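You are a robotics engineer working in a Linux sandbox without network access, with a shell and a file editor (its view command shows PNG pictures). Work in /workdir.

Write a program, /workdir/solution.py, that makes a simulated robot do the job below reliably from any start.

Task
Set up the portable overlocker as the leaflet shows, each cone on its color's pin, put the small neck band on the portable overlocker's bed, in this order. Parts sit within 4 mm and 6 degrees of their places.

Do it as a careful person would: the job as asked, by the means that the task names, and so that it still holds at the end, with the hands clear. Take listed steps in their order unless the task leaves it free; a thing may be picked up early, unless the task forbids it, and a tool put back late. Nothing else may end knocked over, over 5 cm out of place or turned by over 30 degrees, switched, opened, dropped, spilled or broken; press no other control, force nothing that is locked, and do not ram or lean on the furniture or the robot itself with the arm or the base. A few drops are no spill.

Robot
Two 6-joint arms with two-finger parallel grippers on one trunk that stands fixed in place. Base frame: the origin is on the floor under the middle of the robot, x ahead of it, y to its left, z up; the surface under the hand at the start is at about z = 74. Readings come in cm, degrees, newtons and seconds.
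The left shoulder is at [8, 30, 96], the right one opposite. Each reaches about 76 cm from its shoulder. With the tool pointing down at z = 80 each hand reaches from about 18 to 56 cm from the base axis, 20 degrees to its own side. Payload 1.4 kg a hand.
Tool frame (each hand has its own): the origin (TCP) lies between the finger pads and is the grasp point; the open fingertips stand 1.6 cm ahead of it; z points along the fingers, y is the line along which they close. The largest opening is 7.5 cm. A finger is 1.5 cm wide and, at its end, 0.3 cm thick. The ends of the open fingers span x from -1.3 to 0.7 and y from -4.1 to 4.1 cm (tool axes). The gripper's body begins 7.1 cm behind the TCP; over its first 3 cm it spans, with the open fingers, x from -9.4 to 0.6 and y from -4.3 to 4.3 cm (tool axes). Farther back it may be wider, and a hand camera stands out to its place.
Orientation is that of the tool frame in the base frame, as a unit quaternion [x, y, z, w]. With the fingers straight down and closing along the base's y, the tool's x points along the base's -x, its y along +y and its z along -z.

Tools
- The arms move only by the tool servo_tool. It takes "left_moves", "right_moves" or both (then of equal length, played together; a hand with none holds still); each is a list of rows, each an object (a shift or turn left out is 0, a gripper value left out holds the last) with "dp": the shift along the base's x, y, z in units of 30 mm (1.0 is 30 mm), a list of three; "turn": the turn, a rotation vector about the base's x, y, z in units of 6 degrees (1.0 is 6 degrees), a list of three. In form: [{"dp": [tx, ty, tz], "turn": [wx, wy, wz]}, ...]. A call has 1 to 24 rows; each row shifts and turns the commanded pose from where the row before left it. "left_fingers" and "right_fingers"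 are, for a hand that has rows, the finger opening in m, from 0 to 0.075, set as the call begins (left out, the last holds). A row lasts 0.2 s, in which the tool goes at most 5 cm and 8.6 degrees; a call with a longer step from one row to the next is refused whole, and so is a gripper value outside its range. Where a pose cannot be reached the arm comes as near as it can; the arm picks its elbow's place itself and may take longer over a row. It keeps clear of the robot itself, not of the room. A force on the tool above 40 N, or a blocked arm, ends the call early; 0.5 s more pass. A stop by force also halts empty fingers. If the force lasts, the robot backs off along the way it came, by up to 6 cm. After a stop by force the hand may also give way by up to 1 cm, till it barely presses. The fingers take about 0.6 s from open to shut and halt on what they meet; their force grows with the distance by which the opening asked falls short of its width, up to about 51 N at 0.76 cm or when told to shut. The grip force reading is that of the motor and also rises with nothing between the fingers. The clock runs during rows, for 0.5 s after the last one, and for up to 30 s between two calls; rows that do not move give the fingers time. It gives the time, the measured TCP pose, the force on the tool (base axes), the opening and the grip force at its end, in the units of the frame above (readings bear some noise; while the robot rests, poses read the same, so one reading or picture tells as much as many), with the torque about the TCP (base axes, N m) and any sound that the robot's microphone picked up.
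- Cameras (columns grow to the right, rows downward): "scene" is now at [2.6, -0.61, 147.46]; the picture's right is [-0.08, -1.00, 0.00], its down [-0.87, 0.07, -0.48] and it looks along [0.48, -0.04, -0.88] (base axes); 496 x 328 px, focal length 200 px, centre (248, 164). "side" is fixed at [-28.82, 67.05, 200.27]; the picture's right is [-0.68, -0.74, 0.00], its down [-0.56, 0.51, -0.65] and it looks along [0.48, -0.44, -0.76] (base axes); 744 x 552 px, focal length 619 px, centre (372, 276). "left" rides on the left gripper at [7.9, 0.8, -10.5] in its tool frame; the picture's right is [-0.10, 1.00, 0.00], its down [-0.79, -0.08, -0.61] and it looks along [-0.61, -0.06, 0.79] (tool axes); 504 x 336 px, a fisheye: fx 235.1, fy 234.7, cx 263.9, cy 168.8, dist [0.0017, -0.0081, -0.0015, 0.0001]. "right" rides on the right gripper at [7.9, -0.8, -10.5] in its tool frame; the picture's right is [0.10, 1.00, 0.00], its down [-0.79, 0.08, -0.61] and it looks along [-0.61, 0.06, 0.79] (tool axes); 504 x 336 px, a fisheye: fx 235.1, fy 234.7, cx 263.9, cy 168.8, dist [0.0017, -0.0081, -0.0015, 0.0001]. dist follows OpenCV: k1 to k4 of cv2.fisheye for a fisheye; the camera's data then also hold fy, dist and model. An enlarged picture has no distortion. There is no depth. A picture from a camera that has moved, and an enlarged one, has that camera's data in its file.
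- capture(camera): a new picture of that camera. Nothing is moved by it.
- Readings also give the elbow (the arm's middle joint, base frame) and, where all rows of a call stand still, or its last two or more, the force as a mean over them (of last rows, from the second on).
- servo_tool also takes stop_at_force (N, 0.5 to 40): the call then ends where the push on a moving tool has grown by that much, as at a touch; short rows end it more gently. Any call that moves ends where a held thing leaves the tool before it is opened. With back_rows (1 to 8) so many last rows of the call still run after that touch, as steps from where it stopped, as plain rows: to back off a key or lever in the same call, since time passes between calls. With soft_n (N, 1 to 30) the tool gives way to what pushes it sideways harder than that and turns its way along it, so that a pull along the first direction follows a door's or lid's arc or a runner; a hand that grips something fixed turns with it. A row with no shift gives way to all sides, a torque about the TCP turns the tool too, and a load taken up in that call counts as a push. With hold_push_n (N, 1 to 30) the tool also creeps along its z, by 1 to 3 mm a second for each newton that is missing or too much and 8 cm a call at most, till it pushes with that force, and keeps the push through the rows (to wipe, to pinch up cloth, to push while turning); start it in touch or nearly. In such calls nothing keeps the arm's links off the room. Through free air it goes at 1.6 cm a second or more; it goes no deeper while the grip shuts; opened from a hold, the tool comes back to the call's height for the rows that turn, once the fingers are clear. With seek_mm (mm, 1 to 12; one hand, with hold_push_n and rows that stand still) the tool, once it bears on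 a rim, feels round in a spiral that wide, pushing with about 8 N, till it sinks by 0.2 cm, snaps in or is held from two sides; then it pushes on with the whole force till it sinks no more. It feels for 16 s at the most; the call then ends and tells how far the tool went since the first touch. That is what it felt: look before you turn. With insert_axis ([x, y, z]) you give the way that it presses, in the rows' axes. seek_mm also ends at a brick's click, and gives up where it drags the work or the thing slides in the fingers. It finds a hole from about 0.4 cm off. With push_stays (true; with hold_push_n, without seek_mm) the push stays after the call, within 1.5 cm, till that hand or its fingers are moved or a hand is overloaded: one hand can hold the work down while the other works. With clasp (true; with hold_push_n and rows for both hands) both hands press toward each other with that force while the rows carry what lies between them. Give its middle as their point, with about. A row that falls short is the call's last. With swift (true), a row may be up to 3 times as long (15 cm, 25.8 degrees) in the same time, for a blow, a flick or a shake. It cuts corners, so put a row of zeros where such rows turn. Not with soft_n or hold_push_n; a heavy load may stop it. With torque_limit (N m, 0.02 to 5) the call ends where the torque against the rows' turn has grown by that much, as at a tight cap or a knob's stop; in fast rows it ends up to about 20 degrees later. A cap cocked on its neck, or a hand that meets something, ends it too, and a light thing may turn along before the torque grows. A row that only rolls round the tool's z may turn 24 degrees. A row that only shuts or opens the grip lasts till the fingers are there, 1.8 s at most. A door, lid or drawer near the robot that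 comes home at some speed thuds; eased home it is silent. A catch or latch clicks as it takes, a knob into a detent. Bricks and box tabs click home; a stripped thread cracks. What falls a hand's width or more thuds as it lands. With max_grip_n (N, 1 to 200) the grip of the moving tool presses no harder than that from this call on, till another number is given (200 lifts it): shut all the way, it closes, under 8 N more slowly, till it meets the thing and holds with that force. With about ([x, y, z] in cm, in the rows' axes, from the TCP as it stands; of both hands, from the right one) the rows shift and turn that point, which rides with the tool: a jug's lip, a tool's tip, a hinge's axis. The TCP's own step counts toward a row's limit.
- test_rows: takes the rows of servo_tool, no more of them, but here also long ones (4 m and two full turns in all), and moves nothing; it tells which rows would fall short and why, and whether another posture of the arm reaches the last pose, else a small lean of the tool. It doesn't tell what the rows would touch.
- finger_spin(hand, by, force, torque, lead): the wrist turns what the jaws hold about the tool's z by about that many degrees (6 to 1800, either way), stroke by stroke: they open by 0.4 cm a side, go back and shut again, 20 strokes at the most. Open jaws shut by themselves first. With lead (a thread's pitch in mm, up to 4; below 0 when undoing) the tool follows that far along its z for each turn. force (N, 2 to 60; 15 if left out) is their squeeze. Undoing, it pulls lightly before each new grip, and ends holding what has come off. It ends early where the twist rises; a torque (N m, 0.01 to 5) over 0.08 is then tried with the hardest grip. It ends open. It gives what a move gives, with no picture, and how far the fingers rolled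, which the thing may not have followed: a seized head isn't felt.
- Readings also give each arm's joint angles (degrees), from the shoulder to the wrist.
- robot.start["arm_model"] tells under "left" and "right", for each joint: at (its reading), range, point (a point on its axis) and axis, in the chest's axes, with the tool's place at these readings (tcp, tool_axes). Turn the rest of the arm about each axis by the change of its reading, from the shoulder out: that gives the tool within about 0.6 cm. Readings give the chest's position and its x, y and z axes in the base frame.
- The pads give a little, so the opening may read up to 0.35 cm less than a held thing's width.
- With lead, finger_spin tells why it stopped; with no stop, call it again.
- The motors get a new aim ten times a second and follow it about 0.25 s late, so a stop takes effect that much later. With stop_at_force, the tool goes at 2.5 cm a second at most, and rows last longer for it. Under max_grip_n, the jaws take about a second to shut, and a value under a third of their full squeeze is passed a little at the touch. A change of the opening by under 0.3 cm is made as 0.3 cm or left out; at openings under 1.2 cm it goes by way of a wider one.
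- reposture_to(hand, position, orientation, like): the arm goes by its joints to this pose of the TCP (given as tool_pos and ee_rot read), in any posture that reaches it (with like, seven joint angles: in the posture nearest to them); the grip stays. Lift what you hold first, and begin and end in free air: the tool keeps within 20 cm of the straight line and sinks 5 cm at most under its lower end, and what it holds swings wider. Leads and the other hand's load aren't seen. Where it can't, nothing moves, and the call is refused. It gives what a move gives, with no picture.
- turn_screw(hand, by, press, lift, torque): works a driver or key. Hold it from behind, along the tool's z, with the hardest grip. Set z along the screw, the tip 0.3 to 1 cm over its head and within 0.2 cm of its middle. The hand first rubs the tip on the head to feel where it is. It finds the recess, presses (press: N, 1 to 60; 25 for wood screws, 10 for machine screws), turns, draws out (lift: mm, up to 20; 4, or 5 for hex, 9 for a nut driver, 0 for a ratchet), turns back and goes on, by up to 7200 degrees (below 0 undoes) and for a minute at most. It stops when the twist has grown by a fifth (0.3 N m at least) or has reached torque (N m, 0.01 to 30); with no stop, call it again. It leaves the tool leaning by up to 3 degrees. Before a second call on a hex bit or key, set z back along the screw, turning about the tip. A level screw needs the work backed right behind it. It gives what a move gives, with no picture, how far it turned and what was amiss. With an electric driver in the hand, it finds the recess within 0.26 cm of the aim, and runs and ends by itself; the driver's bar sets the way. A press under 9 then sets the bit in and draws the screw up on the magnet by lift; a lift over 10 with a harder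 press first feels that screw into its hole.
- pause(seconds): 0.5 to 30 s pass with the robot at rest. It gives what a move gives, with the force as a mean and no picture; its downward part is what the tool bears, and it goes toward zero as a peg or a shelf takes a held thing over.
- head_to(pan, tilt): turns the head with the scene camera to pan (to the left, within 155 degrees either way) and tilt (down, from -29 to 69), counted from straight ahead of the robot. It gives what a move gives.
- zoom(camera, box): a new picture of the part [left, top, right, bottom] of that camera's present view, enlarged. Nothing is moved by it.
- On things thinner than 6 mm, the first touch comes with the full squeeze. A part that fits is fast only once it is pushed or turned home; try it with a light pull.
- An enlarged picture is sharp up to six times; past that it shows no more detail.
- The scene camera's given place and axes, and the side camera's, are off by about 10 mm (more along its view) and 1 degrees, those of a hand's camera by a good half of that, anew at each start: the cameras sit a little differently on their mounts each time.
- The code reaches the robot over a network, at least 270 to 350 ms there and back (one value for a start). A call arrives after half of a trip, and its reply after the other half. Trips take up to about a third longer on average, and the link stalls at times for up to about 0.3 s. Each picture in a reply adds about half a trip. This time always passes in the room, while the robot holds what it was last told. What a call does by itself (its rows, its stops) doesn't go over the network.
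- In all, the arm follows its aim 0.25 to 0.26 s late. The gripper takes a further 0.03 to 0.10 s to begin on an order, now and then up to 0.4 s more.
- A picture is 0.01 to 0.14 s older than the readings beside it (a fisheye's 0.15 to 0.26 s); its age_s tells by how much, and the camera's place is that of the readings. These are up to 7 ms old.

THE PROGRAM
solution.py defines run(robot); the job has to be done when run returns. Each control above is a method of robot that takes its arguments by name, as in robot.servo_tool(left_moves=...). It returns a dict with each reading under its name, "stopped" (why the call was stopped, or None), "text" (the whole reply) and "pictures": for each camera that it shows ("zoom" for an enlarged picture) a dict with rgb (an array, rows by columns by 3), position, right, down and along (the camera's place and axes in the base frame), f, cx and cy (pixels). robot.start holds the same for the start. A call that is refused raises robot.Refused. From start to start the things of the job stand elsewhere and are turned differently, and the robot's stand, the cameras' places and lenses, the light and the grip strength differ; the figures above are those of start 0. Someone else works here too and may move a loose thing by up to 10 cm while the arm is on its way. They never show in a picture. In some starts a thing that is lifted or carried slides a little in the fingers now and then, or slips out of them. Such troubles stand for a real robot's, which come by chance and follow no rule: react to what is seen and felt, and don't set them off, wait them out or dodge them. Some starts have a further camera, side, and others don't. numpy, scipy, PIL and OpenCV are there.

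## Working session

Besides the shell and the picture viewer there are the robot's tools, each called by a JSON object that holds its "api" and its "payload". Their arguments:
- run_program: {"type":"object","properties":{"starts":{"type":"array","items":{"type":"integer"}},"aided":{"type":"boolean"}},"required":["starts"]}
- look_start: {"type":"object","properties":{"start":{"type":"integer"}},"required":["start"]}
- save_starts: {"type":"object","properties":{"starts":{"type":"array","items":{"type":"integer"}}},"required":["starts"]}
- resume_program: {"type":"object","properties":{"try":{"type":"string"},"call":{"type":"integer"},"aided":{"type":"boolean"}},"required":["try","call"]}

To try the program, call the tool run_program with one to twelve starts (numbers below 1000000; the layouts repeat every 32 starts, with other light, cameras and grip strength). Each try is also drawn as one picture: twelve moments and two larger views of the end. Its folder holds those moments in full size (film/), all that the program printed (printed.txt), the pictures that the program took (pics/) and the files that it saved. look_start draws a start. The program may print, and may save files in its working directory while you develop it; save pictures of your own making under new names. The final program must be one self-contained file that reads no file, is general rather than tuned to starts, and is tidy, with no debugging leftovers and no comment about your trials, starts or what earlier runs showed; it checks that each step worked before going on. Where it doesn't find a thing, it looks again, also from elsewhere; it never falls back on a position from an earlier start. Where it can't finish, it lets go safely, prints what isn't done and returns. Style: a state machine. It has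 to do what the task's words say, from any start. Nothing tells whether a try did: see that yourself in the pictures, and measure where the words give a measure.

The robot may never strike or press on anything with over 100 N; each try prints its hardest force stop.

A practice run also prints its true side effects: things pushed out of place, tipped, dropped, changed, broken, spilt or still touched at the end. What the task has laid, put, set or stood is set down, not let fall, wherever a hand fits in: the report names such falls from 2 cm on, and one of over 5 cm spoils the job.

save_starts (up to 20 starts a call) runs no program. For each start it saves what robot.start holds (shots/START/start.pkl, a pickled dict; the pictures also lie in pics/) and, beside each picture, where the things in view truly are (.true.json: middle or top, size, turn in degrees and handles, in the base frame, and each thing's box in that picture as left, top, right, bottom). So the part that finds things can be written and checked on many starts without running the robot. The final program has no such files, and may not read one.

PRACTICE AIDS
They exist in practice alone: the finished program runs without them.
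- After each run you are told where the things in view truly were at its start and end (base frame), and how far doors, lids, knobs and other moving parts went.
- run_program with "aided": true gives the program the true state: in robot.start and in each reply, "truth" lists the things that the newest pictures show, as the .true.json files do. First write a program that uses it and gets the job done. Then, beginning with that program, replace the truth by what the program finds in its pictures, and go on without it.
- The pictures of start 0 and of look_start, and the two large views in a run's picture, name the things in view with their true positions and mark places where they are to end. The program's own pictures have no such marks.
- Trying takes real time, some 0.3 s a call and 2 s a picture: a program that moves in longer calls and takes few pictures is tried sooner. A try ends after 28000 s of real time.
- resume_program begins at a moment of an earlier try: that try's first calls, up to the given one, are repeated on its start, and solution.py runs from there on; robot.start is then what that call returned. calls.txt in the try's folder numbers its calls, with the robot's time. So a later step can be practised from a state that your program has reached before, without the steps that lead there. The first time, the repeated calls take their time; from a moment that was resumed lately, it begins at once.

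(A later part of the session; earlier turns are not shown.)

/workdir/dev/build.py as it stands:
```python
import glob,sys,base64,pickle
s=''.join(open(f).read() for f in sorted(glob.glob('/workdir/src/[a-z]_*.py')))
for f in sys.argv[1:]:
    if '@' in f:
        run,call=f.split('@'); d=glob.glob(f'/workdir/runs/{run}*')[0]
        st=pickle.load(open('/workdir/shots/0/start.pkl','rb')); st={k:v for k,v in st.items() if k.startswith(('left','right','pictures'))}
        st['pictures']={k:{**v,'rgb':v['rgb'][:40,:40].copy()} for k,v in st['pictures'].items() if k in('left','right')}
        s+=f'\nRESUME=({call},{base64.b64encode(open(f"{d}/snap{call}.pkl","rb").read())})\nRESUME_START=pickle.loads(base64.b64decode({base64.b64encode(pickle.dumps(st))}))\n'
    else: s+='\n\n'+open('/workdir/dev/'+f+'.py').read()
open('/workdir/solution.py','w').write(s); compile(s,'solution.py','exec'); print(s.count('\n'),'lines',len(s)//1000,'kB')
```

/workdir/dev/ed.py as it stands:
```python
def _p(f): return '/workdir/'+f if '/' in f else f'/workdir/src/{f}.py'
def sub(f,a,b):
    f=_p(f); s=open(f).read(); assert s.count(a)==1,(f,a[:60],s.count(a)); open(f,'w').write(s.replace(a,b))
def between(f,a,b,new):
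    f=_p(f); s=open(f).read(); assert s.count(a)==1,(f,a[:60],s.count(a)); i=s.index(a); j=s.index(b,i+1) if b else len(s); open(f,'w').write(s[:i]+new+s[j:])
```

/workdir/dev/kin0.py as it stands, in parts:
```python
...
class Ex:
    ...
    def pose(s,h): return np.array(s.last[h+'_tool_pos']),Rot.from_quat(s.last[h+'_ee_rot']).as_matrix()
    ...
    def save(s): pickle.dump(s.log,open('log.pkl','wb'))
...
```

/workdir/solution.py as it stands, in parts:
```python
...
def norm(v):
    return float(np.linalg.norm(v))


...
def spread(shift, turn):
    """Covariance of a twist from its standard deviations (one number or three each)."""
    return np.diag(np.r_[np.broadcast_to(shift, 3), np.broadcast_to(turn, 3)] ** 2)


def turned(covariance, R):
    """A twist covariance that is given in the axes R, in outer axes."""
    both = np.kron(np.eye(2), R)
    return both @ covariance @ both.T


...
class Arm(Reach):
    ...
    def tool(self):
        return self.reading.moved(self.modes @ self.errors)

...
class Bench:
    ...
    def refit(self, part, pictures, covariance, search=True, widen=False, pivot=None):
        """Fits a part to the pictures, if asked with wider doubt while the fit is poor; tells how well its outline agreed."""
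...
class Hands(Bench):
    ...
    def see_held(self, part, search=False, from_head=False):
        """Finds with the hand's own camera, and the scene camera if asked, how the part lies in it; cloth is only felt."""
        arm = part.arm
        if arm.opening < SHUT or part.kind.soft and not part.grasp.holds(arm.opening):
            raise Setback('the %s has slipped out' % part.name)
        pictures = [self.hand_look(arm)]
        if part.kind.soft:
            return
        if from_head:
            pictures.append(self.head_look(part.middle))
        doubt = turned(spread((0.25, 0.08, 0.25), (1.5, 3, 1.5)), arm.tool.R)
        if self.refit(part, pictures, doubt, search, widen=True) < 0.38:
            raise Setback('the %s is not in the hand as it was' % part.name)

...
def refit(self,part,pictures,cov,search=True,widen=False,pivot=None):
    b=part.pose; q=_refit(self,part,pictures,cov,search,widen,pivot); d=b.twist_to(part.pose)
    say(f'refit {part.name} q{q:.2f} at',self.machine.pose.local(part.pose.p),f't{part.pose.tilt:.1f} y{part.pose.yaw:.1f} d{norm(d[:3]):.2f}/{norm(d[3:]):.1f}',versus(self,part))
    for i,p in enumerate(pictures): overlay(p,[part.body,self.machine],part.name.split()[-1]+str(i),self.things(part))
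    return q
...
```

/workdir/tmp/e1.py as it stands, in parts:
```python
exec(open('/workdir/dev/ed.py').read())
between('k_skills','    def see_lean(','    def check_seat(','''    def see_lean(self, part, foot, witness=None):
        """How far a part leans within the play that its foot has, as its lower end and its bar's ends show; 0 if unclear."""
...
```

```bash
cd /workdir && cat src/j_bench.py
```

```text
# --------------------------------------------------------------------------- what is known of the bench

PARKED = np.array([0, -20, 61, 69, 0, 0.0])
HEAD_POSES = ((0, 55), (20, 50), (-20, 50))
SURE = 0.6  # the likeness from which on a sighting is trusted
FIELD = [(x, y, z) for x, z in ((17, TABLE_TOP), (80, TABLE_TOP), (66, TABLE_TOP + 29)) for y in (-80, 80)]


def other_sides(point, places):
    """A taste for near viewpoints that show the point aslant, and from other sides than these places do."""
    def taste(joints, eyes):
        views = unit(eyes - point)
        alike = sum(ramp(views @ unit(place - point), 0.6, 0.95) for place in places)
        return 6 * alike + 2 * ramp(views[:, 2], 0.6, 0.95) + np.linalg.norm(eyes - point, axis=1) / 12
    return taste


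class Part:
    """A thing of the job: loose, in an arm's hand at its grip, or in its seat on the machine."""

    def __init__(self, name, kind):
        self.name, self.kind, self.pose = name, kind, None
        self.arm = self.grasp = self.grip = self.seat = None
        self.score, self.seen_close, self.last_pose = 0.0, False, None
        self.handled = self.ambiguous = self.examined = False

    def lose(self):
        self.last_pose = self.pose or self.last_pose
        self.pose = self.arm = self.grasp = self.grip = self.seat = None
        self.examined = False

    @property
    def body(self):
        return self.kind.body.at(self.pose)

    @property
    def middle(self):
        return self.pose(self.kind.middle)

    @property
    def mark(self):
        return self.pose(self.kind.mark)

    def ride(self):
        """Moves the part to where the hand has it now."""
        self.pose = self.arm.tool @ self.grip

    def sits_at(self, goal):
        """Whether the part, as it was last seen, is at the goal with all its feet down."""
        kind = self.kind
        miss, feet = goal.local(self.middle) - kind.middle, kind.skin[kind.skin[:, 2] < 1]
        turn = max(self.pose.tilt, 0 if kind.round else abs(wrap(self.pose.yaw - goal.yaw, 180)))
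        rises = (goal.local(self.pose(feet)) - feet)[:, 2]
        return norm(miss[:2]) < 0.45 + 0.03 * kind.middle[2] and turn < 6 and max(abs(rises.max()), np.ptp(rises)) < 0.67


class Bench:
    """The table with all on it, as the cameras show it."""

    def __init__(self, robot, parts):
        self.rig, self.parts = Rig(robot), parts
        self.machine = self.table = self.block = None
        self.heaps, self.low_heaps, self.bare = [], [], None
        self.room = Body([Box((0, 130), (-130, 130), (60, TABLE_TOP)), Box((-9, 15.5), (-45, 45), (60, 84)),
                          Lathe(-5.5, 0, [(4.5, 80), (4.5, 160)])])
        self.generator = np.random.default_rng(0)
        self.heaps_yield = False
        self.dead_ends = 0  # searches for a way that have failed in a row
        self.orderly = None  # the impression of the last survey before the step in hand
        self.mistakes = []  # kinds and places of faint sightings that a close look did not bear out

    def things(self, without=None):
        """The parts and the tree's block."""
        bodies = [part.body for part in self.parts if part.pose and part is not without]
        in_block = self.block and without and without.pose and norm(without.pose.p[:2] - self.block.pose.p[:2]) < 1.5
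        return bodies + ([self.block] if self.block and not in_block else [])

    def scenery(self, without=None):
        heaps = self.low_heaps if self.heaps_yield else self.heaps
        return [self.room, *([self.machine] if self.machine else []), *self.things(without), *heaps]

    def obstacles(self, arm, without=None):
        other = self.rig.other(arm)
        return self.scenery(without) + [other.body(other.joints, other.opening)]

    def load(self, arm):
        return next((part for part in self.parts if part.arm is arm), None)

    # ----- moving through free space

    def travel_to(self, arm, joints, speed=3.2):
        """Takes the arm round all obstacles to a posture."""
        held = self.load(arm)
        course = Course(arm, arm.joints, joints, arm.opening, self.obstacles(arm, held), held and held.grip(held.kind.skin))
        path = course.find(self.generator, PATH_MARGIN / (1 + self.dead_ends)) if course.end_gaps[1] > -0.3 else None
        self.dead_ends = self.dead_ends + 1 if path is None else 0
        if path is None:
            raise Setback('no free way for the %s arm' % arm.name)
        arrived = arm.follow(path, speed)
        if held:
            held.ride()
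        if not arrived:
            raise Setback('the %s arm did not arrive' % arm.name)

    def go(self, arm, tool):
        self.travel_to(arm, arm.posture_for(tool))

    def bring(self, part, tool):
        """Carries the part to a tool pose or, where it would pass close by something, to a roomier spot beside that."""
        arm, shifts = part.arm, np.vstack([0 * X, 1.3 * about(2, np.arange(0, 360, 45)) @ X])
        arm.posture_for(tool)
        joints, room = arm.joints_to(tool.p + shifts, np.tile(tool.R, (len(shifts), 1, 1)))
        gaps = np.minimum(arm.clearance(joints, arm.opening, self.obstacles(arm, part), part.grip(part.kind.skin)), 1.5)
        gaps[1:] -= np.where(room[1:] > 4, 0.55, np.inf)
        self.travel_to(arm, joints[gaps.argmax()])

    def unfold(self, arm):
        """Draws the hand back and up before anything is known of the table."""
        arm.fingers(3.0)
        foot = arm_base(arm.side) * [1, 1, 0]
        arm.glide(Pose(foot + 24 * unit((arm.tool.p - foot) * [1, 1, 0]) + max(arm.tool.p[2], 91) * Z, arm.tool.R), 2.5)
        arm.glide(arm.tool.shifted(12 * Z), 2.5)
        if not arm.follow([arm.joints, np.r_[arm.joints[0], PARKED[1:]], PARKED], 3.2):
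            raise Setback('the %s arm did not get clear of the table' % arm.name)

    def park(self, arm):
        if travel(arm.joints, PARKED) > 3:
            self.travel_to(arm, PARKED)

    # ----- the scene camera

    def survey(self, between_steps):
        """Finds the machine, the loose parts and what else is on the table."""
        picture = self.rig.panorama(FIELD)
        self.locate_machine(picture)
        if self.table is None:
            self.locate_table(picture)
        for part in self.parts:
            if part.pose and not (part.seat or part.arm or part.examined):
                score, pose = sight(picture, part.kind, part.pose, [self.machine, *self.things(part)])
                part.seen_close = False
                if score < max(0.65 * part.score, 0.3):
                    part.lose()
                elif norm(pose(part.kind.middle) - part.middle) > 0.8:
                    part.pose = pose
        impression = Impression(picture)
        self.locate_lost(picture, self.orderly and impression.changes(self.orderly))
        if self.orderly is None or between_steps:
            self.orderly = impression
        area = self.unexplained(picture)
        blobs = clutter_in(picture, self.table, area)
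        self.heaps, self.low_heaps = ([heap_over(picture, pixels, slope) for pixels in blobs] for slope in (2.2, 0.5))
        fallen = [part.body for part in self.parts if part.pose and part.kind.boxy and part.handled and not part.seat]
        self.bare = BareTable(picture, self.table, area, np.any([picture.silhouette(body, 9) for body in fallen], axis=0))
        return picture

    def locate_machine(self, picture):
        """Finds the machine; the first time, its standing level on the table tells how the camera sits."""
        body = self.machine or Body(machine_shapes())
        fit = self.machine and fit_pose(body, [picture], spread(0.3, 0.4), self.things(), body.pose(MACHINE_MIDDLE), False)
        if not fit or fit.quality < 0.6:
            fit = find_machine(picture, body)
            if not fit or fit.quality < 0.45:
                raise Setback('the overlocker is not in sight')
            fit = fit_pose(body.at(fit.pose), [picture], spread(0.7, 1), pivot=fit.pose(MACHINE_MIDDLE), search=False)
        level = upright(np.r_[fit.pose(MACHINE_MIDDLE)[:2], TABLE_TOP + MACHINE_MIDDLE[2]], fit.pose.yaw) @ Pose(-MACHINE_MIDDLE)
        if not self.machine:
            picture.pose = level @ fit.pose.inv() @ picture.pose
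            self.rig.askew = picture.given.inv() @ picture.pose
        if not self.machine or norm(level.p - body.pose.p) > 0.4 or abs(wrap(level.yaw - body.pose.yaw)) > 0.8:
            self.machine = body.at(level)
        for part in self.parts:
            if part.seat:
                part.pose = self.machine.pose @ part.seat

    def locate_table(self, picture):
        """Finds the table, and keeps the arms from the walls and shelves round it."""
        (near, far), (right, left) = table = table_in(picture, self.machine)
        if far - near < 60 or left - right < 105:
            raise Setback('the table is not wholly in sight')
        self.table = table
        self.room = Body(self.room.shapes + [Box((-60, 130), (right - 30, right), (0, 200)),
                                             Box((30, 130), (left + 5, left + 30), (0, 200)),
                                             Box((far, far + 30), (-130, 130), (0, 200)),
                                             Box((far - 25, far), (-130, 130), (119, 200))])

    def head_look(self, point):
        """A close-up of the scene camera, placed by the machine in it as far as that shows."""
        picture = self.rig.close_up(point)
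        fit = fit_pose(self.machine, [picture], spread(0.1, 0.15), self.things(), point, False)
        if fit.quality > 0.4:
            picture.pose = self.machine.pose @ fit.pose.inv() @ picture.pose
        return picture

    def unexplained(self, picture, without=None):
        known = [self.machine, *self.things(without), *picture.blockers]
        return ~np.any([picture.silhouette(body, 3) for body in known], axis=0)

    def locate_lost(self, picture, changed=None):
        """Searches what is unexplained or changed in the picture for the parts whose places are not known."""
        for kind in dict.fromkeys(part.kind for part in self.parts if not part.pose):
            lost = [part for part in self.parts if part.kind is kind and not part.pose]
            fallen, area = any(part.handled for part in lost), self.unexplained(picture)
            found = sightings(picture, kind, self.table, area if changed is None else area | changed,
                              [self.machine, *self.things()], len(lost), fallen)
            if fallen and changed is not None:
                found = [(score * (1 if changed[picture.silhouette(kind.body.at(pose))].sum() > 50 else 0.6), pose)
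                         for score, pose in found]
            for score, pose in sorted(found, key=lambda result: -result[0]):
                if lost and score > 0.33 and self.is_possible(kind, pose, score, fallen):
                    part = lost.pop()
                    part.pose, part.score, part.seen_close, part.ambiguous = pose, score, False, kind.boxy and part.handled
                    if kind.stand and pose.tilt < 10 and pose.p[2] < TABLE_TOP + 2:
                        self.block = Body(kind.stand, pose)

    def is_possible(self, kind, pose, score, fallen):
        """Whether a sighting has room, has not been disproved and, if it needs a stand, is near one."""
        if fallen and kind.stand and pose.tilt < 45:
            if all(norm(pose.p - stand.pose.p) > 7 for stand in (self.block, self.machine) if stand):
                return False
        taken = [part.middle for part in self.parts if part.pose]
        taken += [place for other, place in self.mistakes if other is kind and score < SURE]
        return all(norm(pose(kind.middle) - place) > 3 for place in taken)

    def doubt_place(self, part):
        """Forgets where a part was thought to be, after a close look did not show it there."""
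        if part.score < SURE:
            self.mistakes.append((part.kind, part.middle))
        part.lose()

    # ----- the hands' cameras

    def viewpoint(self, arm, points, distances, taste=None, without=None):
        """A posture from which the arm's camera sees the points from such a distance, or None."""
        draw, count = self.generator, 2000
        R = about(2, draw.uniform(-130, 130, count)) @ about(1, -draw.uniform(0, 85, count)) @ POINTING_DOWN
        R = R @ about(2, draw.normal(0, 20, count))
        eyes = points.mean(0) - draw.uniform(*distances, (count, 1)) * (R @ arm.mount.R @ unit([0, -0.33, 1]))
        joints, room = arm.joints_to(eyes - R @ arm.mount.p, R)
        eyes, joints = eyes[room > 10], joints[room > 10]
        costs = travel(joints, arm.joints) / 60 + (joints[:, 4] / 80) ** 2 + (taste(joints, eyes) if taste else 0)
        best, order = (np.inf, None), np.argsort(costs)[:300]
        if len(order):
            order = order[arm.clearance(joints[order], arm.opening, self.obstacles(arm)) >= FAR - 0.01]
        blockers = self.obstacles(arm, without)[1:]
        for k in order[:60]:
            if costs[k] < best[0]:
                hidden = np.any([body.hides(points, eyes[k]) for body in blockers], axis=0).mean()
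                if hidden < 0.7 and costs[k] + 5 * hidden < best[0]:
                    best = costs[k] + 5 * hidden, joints[k]
        return best[1]

    def hand_look(self, arm):
        """A picture of the hand's camera, placed by the machine in it as far as that shows; a surprise takes a second one."""
        expected, known, held = arm.tool, (arm.errors, arm.doubt), self.load(arm)
        for _ in range(2):
            arm.errors, arm.doubt = known
            picture = arm.picture()
            arm.learn(picture, self.machine, self.things())
            if norm(arm.tool.p - expected.p) < 0.45:
                break
        if held:
            held.ride()
        return picture

    def look_at(self, points, distances, taste=None, without=None):
        """A picture of the points from a free hand that is brought there for it, or None."""
        for arm in sorted(self.rig.arms, key=lambda arm: -arm.side * points[:, 1].mean()):
            if not self.load(arm):
                self.park(self.rig.other(arm))
                joints = self.viewpoint(arm, points, distances, taste, without)
                if joints is not None:
                    self.travel_to(arm, joints)
                    return self.hand_look(arm)
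        return None

    def search(self, part):
        """Looks down on the table piece by piece, from where the part was last; tells if it turned up."""
        lost = [other for other in self.parts if other.kind is part.kind and not other.pose]
        start = part.last_pose.p if part.last_pose else self.machine.pose.p + 20 * X
        rows = np.arange(self.table[0, 0] + 9, self.table[0, 0] + 50, 17)
        spots = np.array(list(product(rows, np.linspace(*self.table[1] + [12, -12], 6), [TABLE_TOP + 3])))
        for spot in sorted(spots, key=lambda spot: norm(spot - start)):
            points = spot + 6 * np.array([X, Y, -X, -Y])
            picture = self.look_at(points, (28, 42), lambda joints, eyes: -4 * unit(eyes - spot)[:, 2])
            if picture:
                self.locate_lost(picture)
            if any(other.pose for other in lost):
                return True
        return False

    def examine(self, part):
        """Finds from several sides how a fallen box lies, since one view of it may deceive."""
        kind, spot, others = part.kind, part.middle, [self.machine, *self.things(part)]
        pictures, guesses = [self.head_look(spot)], [part.pose]
        for _ in range(2):
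            taste = other_sides(spot, [picture.pose.p for picture in pictures])
            picture = self.look_at(part.pose(kind.skin[:12]), (30, 42), taste, part)
            if picture:
                pictures.append(picture)
                found = sightings(picture, kind, self.table, self.unexplained(picture, part), others, 2, True)
                guesses += [pose for _, pose in found if norm(pose(kind.middle) - spot) < 15][:3]

        def fitted(pose):
            pose = fit_pose(kind.body.at(pose), pictures, spread(1.2, 6), others, pose(kind.middle)).pose
            fits = (fit_pose(kind.body.at(pose), [picture], spread(0.4, 1), others, pose(kind.middle)) for picture in pictures)
            return np.mean([fit.quality for fit in fits]), pose

        pose = max(map(fitted, guesses), key=lambda result: result[0])[1]
        quality, part.pose = max((fitted(kind.rolled(pose, angle)) for angle in range(0, 360, 90)), key=lambda result: result[0])
        if quality < 0.4:
            self.doubt_place(part)
            raise Setback('the %s cannot be made out' % part.name)
        if kind.holed:
            self.find_underside(part)
        part.ambiguous, part.examined, part.score = False, True, 0.0

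    def find_underside(self, part):
        """Looks at the top or the underside of a holed part, and turns its pose over if that is the other one."""
        axis, spot = part.pose.R[:, 2], part.middle
        points = part.pose(part.kind.skin[:12])
        picture = self.look_at(points, (24, 38), lambda joints, eyes: -8 * abs(unit(eyes - spot) @ axis), part)
        picture = picture or self.head_look(spot)
        facing = part.kind.rolled(part.pose, 180 * ((picture.pose.p - spot) @ axis > 0))
        part.pose = facing if shows_holes(picture, facing) else part.kind.rolled(facing, 180)

    def calibrate(self, arm):
        """Finds the camera's mount and colour cast, then the arm's errors, from a few views of the machine."""
        marks = self.machine.pose([(x, 0, PLATE_TOP + 1) for x in (-12.2, -5.2, 5.2)]
                                  + [(-7, y, BED_TOP + 1) for y in (-10, -22)])

        def novelty(joints, eyes):
            modes = Posture(arm.side, joints).error_modes()
            return -1.5 * np.log(np.einsum('nij,jk,nik->n', modes, arm.doubt, modes)) + 3 * ramp(eyes[:, 2], 112, 100)

        mounts, whites, good = [], [], 0
        arm.fingers(3.0)
        for view in range(11):
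            joints = self.viewpoint(arm, marks, (30, 44 + 2 * view), novelty)
            if joints is None:
                continue
            self.travel_to(arm, joints)
            picture = arm.picture()
            whites.append(picture.white)
            if len(mounts) < 3:
                mounts.append(arm.find_mount(picture))
                arm.mount = max(mounts, key=lambda m: m[0])[1]
                arm.place(picture)
            good += arm.learn(picture, self.machine, self.things()) > 0.5
            if good == 6:
                arm.white, arm.calibrated = np.median(whites, 0), True
                return
        raise Setback('the %s camera does not find the machine' % arm.name)

    def refit(self, part, pictures, covariance, search=True, widen=False, pivot=None):
        """Fits a part to the pictures, if asked with wider doubt while the fit is poor; tells how well its outline agreed."""
        covariance, others = part.kind.unspun(covariance, part.pose), [self.machine, *self.things(part)]
        fit = fit_pose(part.body, pictures, covariance, others, part.middle if pivot is None else pivot, search, True)
        for width, poor in ((3, 0.65), (7, 0.45)):
            if widen and fit.quality < poor:
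                wider = fit_pose(part.body, pictures, width ** 2 * covariance, others, part.middle, True, True)
                if wider.quality > fit.quality + 0.1 and wider.agreed > fit.agreed:
                    fit = wider
        if fit.quality > 0.25:
            part.pose = upright(fit.pose.p, fit.pose.yaw) if part.kind.soft else fit.pose
            if part.arm:
                part.grip = part.arm.tool.inv() @ part.pose
        return fit.quality

    def table_stops(self, part):
        """Poses in which the part may be put down on bare table near where it is."""
        kind, stops = part.kind, []
        for rest in kind.rests + kind.leans if kind.round or part.pose.tilt > 45 else kind.rests[:1]:
            girth = norm(np.sort(np.ptp(rest(kind.skin), axis=0))[1:]) / 2
            for R in kind.turnings(rest, 30):
                outline, margin = (np.zeros((1, 3)), girth + 1.5) if kind.round else ((kind.skin - kind.middle) @ R.T, 1.5)
                stops += [Pose(point + rest.p - R @ kind.middle * (X + Y), R)
                          for point in self.bare.spots(outline, margin, part.middle)]
        return [] if kind.stand else stops

    def air_stops(self, part):
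        """Poses in free air between the arms, where one may hand the part to the other."""
        kind, stops = part.kind, []
        for x, y, R in product((27, 34), (-20, -8, 4, 16), kind.turnings(kind.rests[0], 30)):
            poses = (Pose((x, y, TABLE_TOP + height) - R @ kind.middle, R) for height in (23, 29, 35))
            stops += islice((pose for pose in poses if self.room_for(part, pose) >= FAR), 1)
        return stops

    def room_for(self, part, pose):
        """How far the part at this pose would be from all else."""
        gaps = np.full(len(part.kind.skin), FAR)
        for body in self.scenery(part):
            body.limit(pose(part.kind.skin), gaps)
        return gaps.min()
```

```bash
cd /workdir && ls runs/071_start171/pics | sed -n 1,400p | awk -F_ '$1>=345 && $1<=356'; grep -h "refit green cone" runs/07[01]*/log.txt | awk '{print $5}' | sed 's/q//' | sort -n | head -30 | tr '\n' ' '; echo; for c in blue red yellow; do grep -h "refit $c cone" runs/07[01]*/log.txt | awk '{print $5}' | sed 's/q//' | sort -n | head -12 | tr '\n' ' '; echo; done
```

```text
347_left.json
347_left.png
350_left.json
350_left.png
353_left.json
353_left.png
0.33 0.34 0.36 0.38 0.39 0.42 0.44 0.48 0.48 0.49 0.50 0.50 0.50 0.51 0.51 0.52 0.52 0.52 0.52 0.52 0.53 0.54 0.55 0.56 0.56 0.56 0.57 0.59 0.60 0.61 
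0.62 0.62 0.63 0.63 0.63 0.63 0.64 0.65 0.65 0.65 0.65 0.65 
0.52 0.53 0.54 0.55 0.58 0.59 0.59 0.60 0.60 0.60 0.61 0.61 
0.59 0.60 0.60 0.61 0.62 0.62 0.63 0.64 0.64 0.64 0.64 0.64 
```

View /workdir/runs/071_start171/pics/350_left.png

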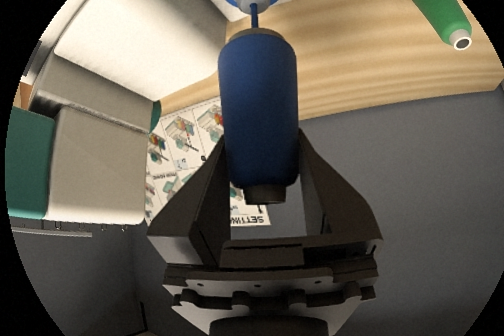

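```bash
cd /workdir && cat src/c_vision.py | sed -n 1,320p
```

```text
# --------------------------------------------------------------------------- pictures

CONE_COLOURS = ('blue', 'green', 'red', 'yellow')
COLOUR_NAMES = CONE_COLOURS + ('teal', 'white', 'grey', 'pale', 'dark', 'metal', 'lit')
HUES = {  # hue, its half range and the least saturation
    'blue': (218, 18, 0.36), 'green': (137, 20, 0.28), 'red': (356, 12, 0.36), 'yellow': (50, 11, 0.52),
    'teal': (178, 19, 0.22), 'wood': (37, 18, 0.15)}


def ramp(value, zero, one):
    return np.clip((value - zero) / (one - zero), 0, 1)


CLIPPED = 248


def white_in(rgb):
    """The colour of well-lit white in a picture that shows some."""
    pixels = np.asarray(rgb)[::2, ::2].reshape(-1, 3) + 1.0
    least = pixels.min(1)
    low, high = np.percentile(least, [95, 99])
    white = np.median(pixels[(least >= low) & (least <= high)], 0)
    for _ in range(3):
        shade = pixels / white
        plain = pixels[(np.ptp(shade, axis=1) < 0.13 * shade.max(1)) & (shade.min(1) > 0.6) & (pixels.max(1) < CLIPPED)]
        if len(plain) > 100:
            cast = np.median(plain / plain.mean(1, keepdims=True), 0)
            white = cast * white.min() / cast.min()
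    return white


def round_kernel(radius):
    return cv2.getStructuringElement(cv2.MORPH_ELLIPSE, (2 * radius + 1,) * 2)


class Picture:
    """A camera picture with its place in the room and its white-balanced colour classes."""

    def __init__(self, data, white=None):
        self.rgb = np.asarray(data['rgb'])
        self.f = np.array([data['f'], data.get('fy', data['f'])], float)
        self.c = np.array([data['cx'], data['cy']], float) - 0.5
        self.dist = data.get('dist')
        u, _, v = np.linalg.svd(np.array([data['right'], data['down'], data['along']], float).T)
        self.given = self.pose = Pose(data['position'], u @ v)
        self.image = cv2.GaussianBlur(self.rgb.astype(np.float32), (0, 0), 0.6)
        self.free = np.ones(self.rgb.shape[:2], np.uint8)
        self.free[:2], self.free[-2:], self.free[:, :2], self.free[:, -2:] = 0, 0, 0, 0
        if self.dist is not None:
            rows, columns = np.indices(self.free.shape)
            self.free[np.hypot(columns - self.c[0], rows - self.c[1]) > 1.06 * self.f[0]] = 0
        self.white = np.asarray(white_in(self.rgb) if white is None else white, np.float32)
        self.hue, self.saturation, self.value = cv2.split(cv2.cvtColor((self.image + 2) / self.white, cv2.COLOR_RGB2HSV))
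        self.blockers, self.classes = [], {}

    def colour(self, name, blur=0.0):
        """How much each pixel looks like the colour, from 0 to 1."""
        if (name, blur) not in self.classes:
            if blur:
                share = cv2.GaussianBlur(self.colour(name), (0, 0), blur)
            elif name in HUES:
                hue, spread, least = HUES[name]
                share = (ramp(np.abs(wrap(self.hue - hue)), spread + 4, spread - 4)
                         * ramp(self.saturation, least - 0.07, least + 0.07) * ramp(self.value, 0.1, 0.2))
            elif name == 'white':
                share = ramp(self.saturation, 0.32, 0.2) * ramp(self.value, 0.34, 0.58) * (1 - self.colour('wood'))
            elif name == 'grey':
                cold = ramp(np.abs(wrap(self.hue - 215)), 70, 40)
                bright = ramp(self.value - 0.2 * cold * ramp(self.saturation, 0.02, 0.08), 0.75, 0.9)
                share = (ramp(self.saturation - 0.1 * cold, 0.28, 0.16) * ramp(self.value, 0.08, 0.22)
                         * (1 - 0.6 * bright) * (1 - self.colour('wood')))
            elif name == 'pale':
                share = np.maximum(self.colour('white'), 0.35 * self.colour('grey'))
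            elif name == 'dark':
                share = ramp(self.value, 0.5, 0.28) * ramp(self.saturation * self.value, 0.2, 0.1)
            elif name == 'lit':
                share = ramp(self.value / cv2.GaussianBlur(self.value, (0, 0), 3), 0.98, 1.07)
            else:
                share = np.full_like(self.hue, 0.5)
            self.classes[name, blur] = share.astype(np.float32)
        return self.classes[name, blur]

    def bend(self, angle):
        k, square = self.dist, angle * angle
        return 1 + square * (k[0] + square * (k[1] + square * (k[2] + square * k[3])))

    def project(self, points):
        local = self.pose.local(points)
        if self.dist is None:
            return local[..., :2] / np.maximum(local[..., 2:], 0.05) * self.f + self.c
        radius = np.maximum(np.hypot(local[..., 0], local[..., 1]), 1e-9)
        angle = np.minimum(np.arctan2(radius, local[..., 2]), 1.6)
        return local[..., :2] * (angle * self.bend(angle) / radius)[..., None] * self.f + self.c

    def rays(self, pixels):
        flat = (np.asarray(pixels, float) - self.c) / self.f
        if self.dist is None:
            return unit(np.concatenate([flat, np.ones_like(flat[..., :1])], -1)) @ self.pose.R.T
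        angle = radius = np.maximum(np.linalg.norm(flat, axis=-1, keepdims=True), 1e-9)
        for _ in range(4):
            angle = radius / self.bend(angle)
        return np.concatenate([flat / radius * np.sin(angle), np.cos(angle)], -1) @ self.pose.R.T

    def on_level(self, pixels, z):
        """Where the pixels' rays meet the level plane at height z."""
        rays = self.rays(pixels)
        return self.pose.p + rays * ((z - self.pose.p[2]) / np.minimum(rays[..., 2:], -1e-3))

    @staticmethod
    def sample(image, pixels):
        pixels = np.clip(pixels, -9, 9999).astype(np.float32)
        flat = pixels.reshape(-1, 1, 2) if pixels.ndim != 3 else pixels
        return cv2.remap(image, flat, None, cv2.INTER_LINEAR).reshape(pixels.shape[:-1] + image.shape[2:])

    def shows(self, pixels):
        return self.sample(self.free, pixels) > 0 if len(pixels) else np.zeros(0, bool)

    def silhouette(self, body, margin=0):
        """A mask of the pixels that the body covers."""
        mask = np.zeros_like(self.free)
        for piece in (piece for shape in body.solids for piece in shape.pieces):
            points = body.pose(piece)
            points = points[self.pose.local(points)[:, 2] > 0.5]
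            if len(points) > 2:
                hull = cv2.convexHull((8 * np.clip(self.project(points), -4000, 4000)).round().astype(np.int32))
                cv2.fillConvexPoly(mask, hull, 1, shift=3)
        return cv2.dilate(mask, round_kernel(margin)) > 0


# --------------------------------------------------------------------------- fitting models to pictures

class Edges:
    """The outline samples of a body that a picture should show."""

    def __init__(self, picture, body, others, pivot):
        eye = picture.pose.p
        rows, colours = body.outline(eye)
        keep = np.flatnonzero(rows[:, 9])
        pixels = picture.project(rows[keep, :3])
        lengths = np.linalg.norm(picture.project(rows[keep, :3] + rows[keep, 3:6]) - pixels, axis=1) * picture.shows(pixels)
        keep = keep[np.diff(np.cumsum(np.r_[0.5, np.minimum(lengths / SAMPLE_SPACING, 1)]).astype(int)) > 0]
        for blocker in [body, *others, *picture.blockers]:
            if len(keep):
                keep = keep[~blocker.hides(rows[keep, :3] + 0.04 * rows[keep, 6:9], eye)]
        self.picture, self.index, self.colours = picture, keep, colours[keep]
        self.points, self.weights, self.crease = rows[keep, :3], np.abs(rows[keep, 9]), rows[keep, 9] < 0
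        self.pixels, self.threads = picture.project(self.points), self.colours < len(CONE_COLOURS)
        slopes = np.stack([picture.project(self.points + 0.01 * a) - self.pixels for a in np.eye(3)], -1) / 0.01
        along = unit(np.einsum('nij,nj->ni', slopes, rows[keep, 3:6]))
        across = along[:, ::-1] * [1, -1]
        self.normals = across * np.where(np.einsum('ni,nij,nj->n', across, slopes, rows[keep, 6:9]) < 0, -1, 1)[:, None]
        turns = np.radians(np.cross((self.points - pivot)[:, None], slopes))
        self.motion = np.concatenate([slopes, turns], -1)
        self.motion_across = np.einsum('ni,nij->nj', self.normals, self.motion)

    def __len__(self):
        return len(self.index)

    def shares(self, pixels, blur=0.0, chosen=None):
        """How much each sample's pixels look like the colour that should lie within it."""
        colours = self.colours if chosen is None else self.colours[chosen]
        result = np.zeros(pixels.shape[:2], np.float32)
        for k in np.unique(colours):
            result[colours == k] = Picture.sample(self.picture.colour(COLOUR_NAMES[k], blur), pixels[colours == k])
        return result

    def contrast(self, twists, width):
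        """For each twist of the body: how well its colour lies within the outline and not outside."""
        chosen = np.flatnonzero(~self.crease)
        chosen = chosen[::len(chosen) // 350 + 1]
        if not len(chosen):
            return np.zeros(len(twists))
        pixels = self.pixels[chosen, None] + (self.motion[chosen] @ twists.T).transpose(0, 2, 1)
        step, blur = width * self.normals[chosen, None], round(0.6 * width)
        difference = self.shares(pixels - step, blur, chosen) - self.shares(pixels + step, blur, chosen)
        return self.weights[chosen] @ (difference * self.picture.shows(pixels)) * len(self) / len(chosen)

    def profiles(self, reach):
        """Offsets across the outline within reach pixels; for each sample the slope there, and how clear an edge lies there."""
        offsets = np.arange(-reach - 2.5, reach + 2.6, 0.5)
        pixels = self.pixels[:, None] + offsets[None, :, None] * self.normals[:, None]
        along = (self.normals[:, ::-1] * [1, -1])[:, None]
        profile = sum(Picture.sample(self.picture.image, pixels + k * along) for k in (-0.8, 0, 0.8)) / 3
        light = 0.3 * self.picture.white.mean() + 0.7 * profile.mean(2).max(1, keepdims=True)
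        slope = np.linalg.norm(profile[:, 6:-4] - profile[:, 4:-6], axis=2) / light
        share = self.shares(pixels)
        within = np.maximum(share, self.shares(pixels - SHEEN * self.normals[:, None]) * self.threads[:, None])[:, 1:-9]
        fitting = (0.12 + 0.88 * within) * (1 - 0.7 * share[:, 9:-1] * within)
        fitting[self.crease] = 0.6
        peaks = (slope > np.roll(slope, 1, axis=1)) & (slope >= np.roll(slope, -1, axis=1))
        clear = peaks * ramp(slope, 0.015, 0.13) * fitting
        clear[:, [0, -1]] = 0
        return offsets[5:-5], slope, clear

    def measure(self, reach):
        """Each sample's offset to the best edge within reach pixels, and how clear that edge is."""
        offsets, slope, clear = self.profiles(reach)
        rows, best = np.arange(len(self)), (clear * np.exp(-0.7 * (offsets / reach) ** 2)).argmax(1)
        a, b, c = (slope[rows, best + k - len(offsets) * (k > 0)] for k in (-1, 0, 1))
        return offsets[best] + np.clip(0.25 * (a - c) / np.minimum(a - 2 * b + c, -1e-9), -0.3, 0.3), clear[rows, best]

    def support(self, twists, width):
        """For each twist of the body: how much of its outline meets an edge within width pixels."""
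        shifts = self.motion_across @ twists.T
        offsets, _, clear = self.profiles(min(int(np.abs(shifts).max()) + 3, 90))
        near = cv2.dilate(ramp(clear, 0.05, 0.3), np.ones((1, 2 * round(2 * width) + 1)))
        near = cv2.GaussianBlur(near - near.mean(1, keepdims=True), (0, 1), width)
        places = np.clip(np.rint(2 * (shifts - offsets[0])), 0, len(offsets) - 1).astype(int)
        return self.weights @ np.take_along_axis(near, places, 1)


class Fit:
    """A body's fitted pose, the information that the pictures gave on it, and how much outline agreed."""

    def __init__(self, pose, information, agreed, expected, surprise):
        self.pose, self.information, self.agreed = pose, information, agreed
        self.quality = agreed / max(expected, 1.0)
        self.merit = self.quality - 0.004 * surprise


def spread(shift, turn):
    """Covariance of a twist from its standard deviations (one number or three each)."""
    return np.diag(np.r_[np.broadcast_to(shift, 3), np.broadcast_to(turn, 3)] ** 2)


def turned(covariance, R):
    """A twist covariance that is given in the axes R, in outer axes."""
    both = np.kron(np.eye(2), R)
    return both @ covariance @ both.T


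def search_pose(body, pictures, covariance, others, pivot):
    """Annealed random search for the twist under which the body's colours fill its outline."""
    generator, root = np.random.default_rng(0), np.linalg.cholesky(covariance)
    best, pose = np.zeros(6), body.pose
    for scale in (1.4, 0.8, 0.45, 0.25, 0.14, 0.08):
        here = pivot + (root @ best)[:3]
        views = [v for v in (Edges(p, body.at(pose), others, here) for p in pictures) if len(v)]
        if not views:
            break
        steps = np.vstack([np.zeros(6), scale * generator.standard_normal((700, 6))])
        blurs = [scale * np.median(np.linalg.norm(v.motion_across @ root, axis=1)) for v in views]
        scores = sum(v.contrast(steps @ root.T, np.clip(0.45 * b, 1.5, 7)) for v, b in zip(views, blurs))
        scores = scores - 0.004 * sum(v.weights.sum() for v in views) * ((best + steps) ** 2).sum(1)
        best = best + steps[np.argsort(-scores)[:4]].mean(0)
        pose = body.pose.moved(root @ best, pivot)
        if max(blurs) < 1.5:
            break
    return pose


def scanned_poses(body, pictures, covariance, others, pivot):
    """A few poses in which the outline meets many edges."""
    generator, root = np.random.default_rng(0), np.linalg.cholesky(covariance)
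    views = [v for v in (Edges(p, body, others, pivot) for p in pictures) if len(v)]
    steps = 1.3 * generator.standard_normal((6000, 6))
    for width, scale in ((3, 0.25), (1.5, 0.1), (1, 0)):
        scores = sum(v.support(steps @ root.T, width) for v in views) - 0.5 * (steps ** 2).sum(1)
        marks = np.vstack([v.motion_across[::7] for v in views]) @ root @ steps.T if views else steps.T
        best = []
        for _ in range(8 if scale else 3):
            best.append(steps[scores.argmax()])
            scores[np.abs(marks - marks[:, scores.argmax(), None]).max(0) < 3 * width + 3] = -np.inf
        steps = np.repeat(best, 500 if scale else 1, 0)
        steps = steps + scale * generator.standard_normal(steps.shape)
    return [body.pose.moved(root @ step, pivot) for step in steps]


def refined(body, pose, pictures, covariance, others, pivot):
    """The fit to the nearest edges, starting from this pose."""
    anchor, prior = body.pose.local(pivot), np.linalg.inv(covariance)
    for reach in (6, 4, 3, 2):
        here = pose(anchor)
        views = [v for v in (Edges(p, body.at(pose), others, here) for p in pictures) if len(v)]
        if not views:
            return Fit(body.pose, np.zeros((6, 6)), 0.0, 0.0, 0.0)
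        motion, weights = np.vstack([v.motion_across for v in views]), np.concatenate([v.weights for v in views])
        reach = min(reach, 2 + round(2 * np.sqrt(np.percentile((motion @ covariance * motion).sum(1), 80))))
        offsets, clear = (np.concatenate(x) for x in zip(*(v.measure(reach) for v in views)))
        away = np.r_[here - pivot, spin_of(pose.R @ body.pose.R.T)]
        step = np.zeros(6)
        for tolerance in np.linspace(0.6, 0.3, 4) * reach:
            trust = weights * clear / (1 + ((offsets - motion @ step) / tolerance) ** 2) ** 2
            information = (motion.T * trust) @ motion / EDGE_NOISE ** 2
            step = np.linalg.solve(information + prior, (motion.T * trust) @ offsets / EDGE_NOISE ** 2 - prior @ away)
        pose = pose.moved(step, here)
    agreed = weights @ ((np.abs(offsets - motion @ step) < 1.3) * ramp(clear, 0.1, 0.3))
    return Fit(pose, information, agreed, weights.sum(), (away + step) @ prior @ (away + step))


def fit_pose(body, pictures, covariance, others=(), pivot=None, search=True, thorough=False):
    """Fits the body's outline to the pictures; its present pose and the covariance are the prior.

    The search goes by colours. It goes on by edges alone for bare metal, and if thorough wherever the fit is not clear.
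    """
    task = pictures, covariance, others, body.pose.p if pivot is None else pivot

    def best_of(poses):
        return max((refined(body, pose, *task) for pose in poses), key=lambda fit: fit.merit)

    fit, bare = best_of([body.pose, search_pose(body, *task)] if search else [body.pose]), body.shapes[0].colour == 'metal'
    if search and bare or thorough and fit.quality < CLEAR_FIT:
        rival = best_of(scanned_poses(body, *task))
        if rival.merit > fit.merit + (0 if bare else 0.05):
            return rival
    return fit


CLEAR_FIT = 0.78  # the share of the outline that leaves no doubt
SAMPLE_SPACING = 3.0  # pixels
SHEEN = 4.0  # pixels; so far from a cone's edge the thread's gloss may hide its colour
EDGE_NOISE = 1.0  # pixels; more than one sample's scatter, since neighbours err together
```

```bash
cd /workdir && ls runs/071_start171/pics | grep png | tr '\n' ' ' | cut -c1-6000 | tail -c 2500; grep -n "" runs/071_start171/calls.txt | sed -n 345,356p | cut -c1-120
```

```text
21_scene.png 222_zoom.png 223_zoom.png 224_zoom.png 225_zoom.png 226_zoom.png 227_zoom.png 230_left.png 232_left.png 237_left.png 239_left.png 242_left.png 245_left.png 253_left.png 254_zoom.png 256_scene.png 257_zoom.png 258_zoom.png 259_zoom.png 260_zoom.png 261_zoom.png 262_zoom.png 265_left.png 267_left.png 271_left.png 274_left.png 276_left.png 279_left.png 289_left.png 290_zoom.png 292_scene.png 293_zoom.png 294_zoom.png 295_zoom.png 296_zoom.png 297_zoom.png 298_zoom.png 301_left.png 303_left.png 307_left.png 310_left.png 313_left.png 315_left.png 324_left.png 325_zoom.png 328_scene.png 329_zoom.png 330_zoom.png 331_zoom.png 332_zoom.png 333_zoom.png 334_zoom.png 337_left.png 341_left.png 343_left.png 347_left.png 350_left.png 353_left.png 362_left.png 363_zoom.png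 365_scene.png 366_zoom.png 367_zoom.png 368_zoom.png 369_zoom.png 370_zoom.png 371_zoom.png 374_left.png 378_left.png 380_left.png 385_left.png 387_left.png 390_left.png 392_left.png 394_left.png 407_scene.png 408_zoom.png 409_zoom.png 410_zoom.png 411_zoom.png 412_zoom.png 413_zoom.png 416_left.png 418_left.png 420_left.png 424_left.png 426_left.png 429_left.png 433_left.png 441_left.png 442_zoom.png 444_scene.png 445_zoom.png 446_zoom.png 447_zoom.png 448_zoom.png 449_zoom.png 450_zoom.png 453_left.png 455_left.png 457_left.png 462_left.png 464_left.png 467_left.png 478_left.png 479_zoom.png 481_scene.png 482_zoom.png 483_zoom.png 484_zoom.png 485_zoom.png 486_zoom.png 487_zoom.png 490_left.png 492_left.png 496_left.png 498_left.png 500_left.png 504_left.png 515_left.png 516_zoom.png 518_scene.png 519_zoom.png 520_zoom.png 521_zoom.png 522_zoom.png 523_zoom.png 524_zoom.png 527_right.png 530_right.png 539_zoom.png 540_right.png 542_right.png 545_left.png 547_left.png 553_left.png 556_left.png 558_left.png 561_right.png 562_zoom.png 563_zoom.png 564_zoom.png 566_right.png 567_zoom.png 568_zoom.png 569_zoom.png 573_right.png 574_zoom.png 575_zoom.png 577_right.png 578_zoom.png 579_zoom.png 581_right.png 582_zoom.png 583_zoom.png 586_right.png 587_zoom.png 588_zoom.png 591_right.png 592_zoom.png 593_zoom.png 595_right.png 596_zoom.png 597_zoom.png 600_right.png 601_zoom.png 602_zoom.png 604_left.png 605_zoom.png 609_scene.png 610_zoom.png 611_zoom.png 612_zoom.png 613_zoom.png 614_zoom.png 615_zoom.png 618_right.png 620_right.png 622_right.png 628_right.png 630_right.png 633_right.png 644_zoom.png 645_scene.png 646_zoom.png 647_zoom.png 648_zoom.png 649_zoom.png 650_zoom.png 651_zoom.png 
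345:345 616.5 s servo_tool
346:346 616.9 s capture
347:347 618.3 s pause
348:348 618.6 s capture
349:349 624.6 s servo_tool
350:350 624.9 s capture
351:351 627.5 s pause
352:352 627.8 s capture
353:353 629.6 s servo_tool
354:354 629.9 s capture
355:355 632.5 s pause
356:356 638.2 s servo_tool
```

```bash
cd /workdir && python -c "
from PIL import Image
ims=[Image.open(f'runs/071_start171/pics/{n}_left.png') for n in (380,385,387,390,392,394)]
W,H=ims[0].size
o=Image.new('RGB',(3*W,2*H))
for i,m in enumerate(ims): o.paste(m,((i%3)*W,(i//3)*H))
o.save('tmp/v.png')"
```

```text
(no output)
```

View /workdir/tmp/v.png

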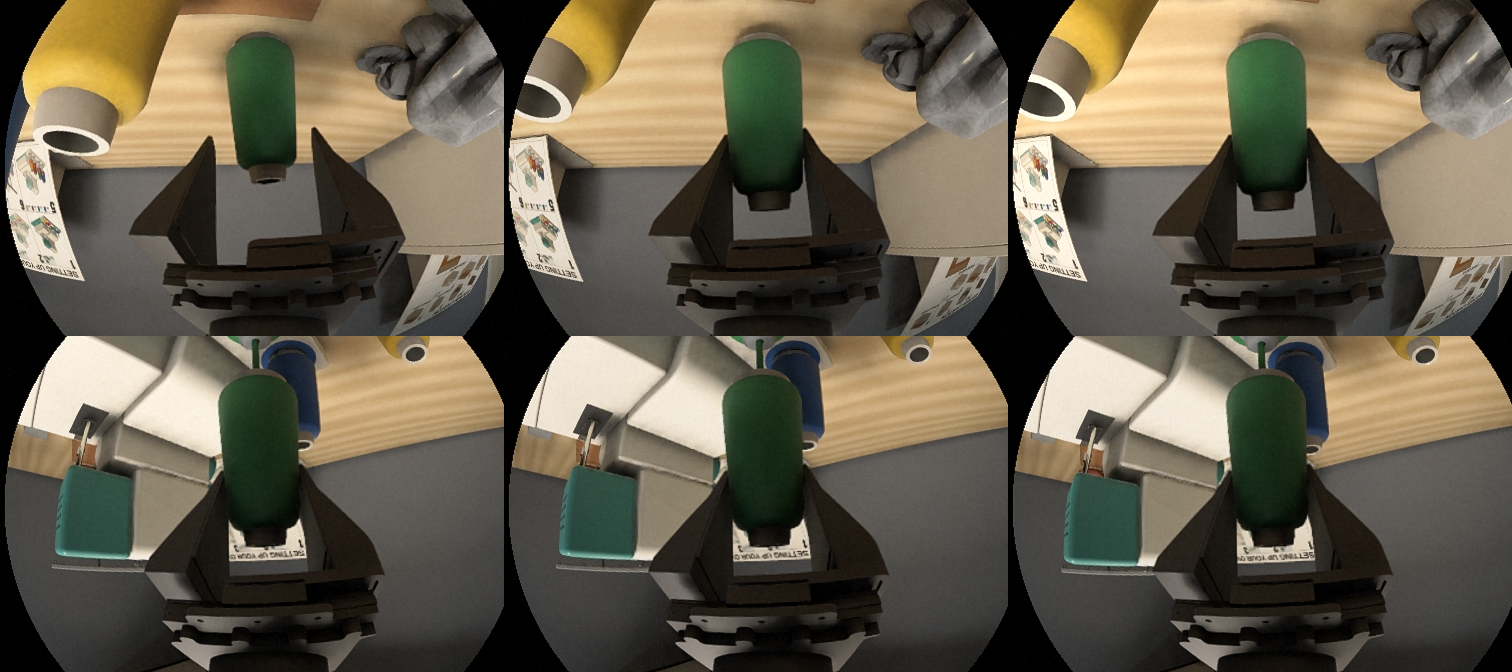

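```bash
cd /workdir && python - <<'E'
exec(open('/workdir/dev/ed.py').read())
sub('k_skills', """        doubt = turned(spread((0.25, 0.08, 0.25), (1.5, 3, 1.5)), arm.tool.R)
        if self.refit(part, pictures, doubt, search, widen=True) < 0.38:
            raise Setback""", """        doubt, before = turned(spread((0.25, 0.08, 0.25), (1.5, 3, 1.5)), arm.tool.R), part.pose
        quality = self.refit(part, pictures, doubt, search, widen=True)
        unmoved = part.kind.round and norm(part.pose.p - before.p) < 0.3
        if quality < (0.28 if unmoved else 0.38):
            raise Setback""")
E
python dev/build.py && wc -l solution.py && python -c "import ast;ast.parse(open('solution.py').read())" && head -30 solution.py
```

```text
2816 lines 144 kB
2816 solution.py
"""Sets up the portable overlocker as its leaflet shows, and lays the small neck band on its bed.

Models of the things are fitted to the cameras' pictures; the overlocker serves as the landmark by which the
arms' errors are learnt. The state machine, Job, is at the end of the file.
"""
from copy import copy
from enum import Enum
from functools import lru_cache, partial
from itertools import islice, product

import cv2
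import numpy as np
from scipy.spatial import ConvexHull
from scipy.spatial.distance import cdist
from scipy.spatial.transform import Rotation

X, Y, Z = np.eye(3)


# --------------------------------------------------------------------------- poses (cm, degrees)

def unit(v):
    v = np.asarray(v, float)
    return v / np.maximum(np.linalg.norm(v, axis=-1, keepdims=True), 1e-9)


def norm(v):
    return float(np.linalg.norm(v))
```

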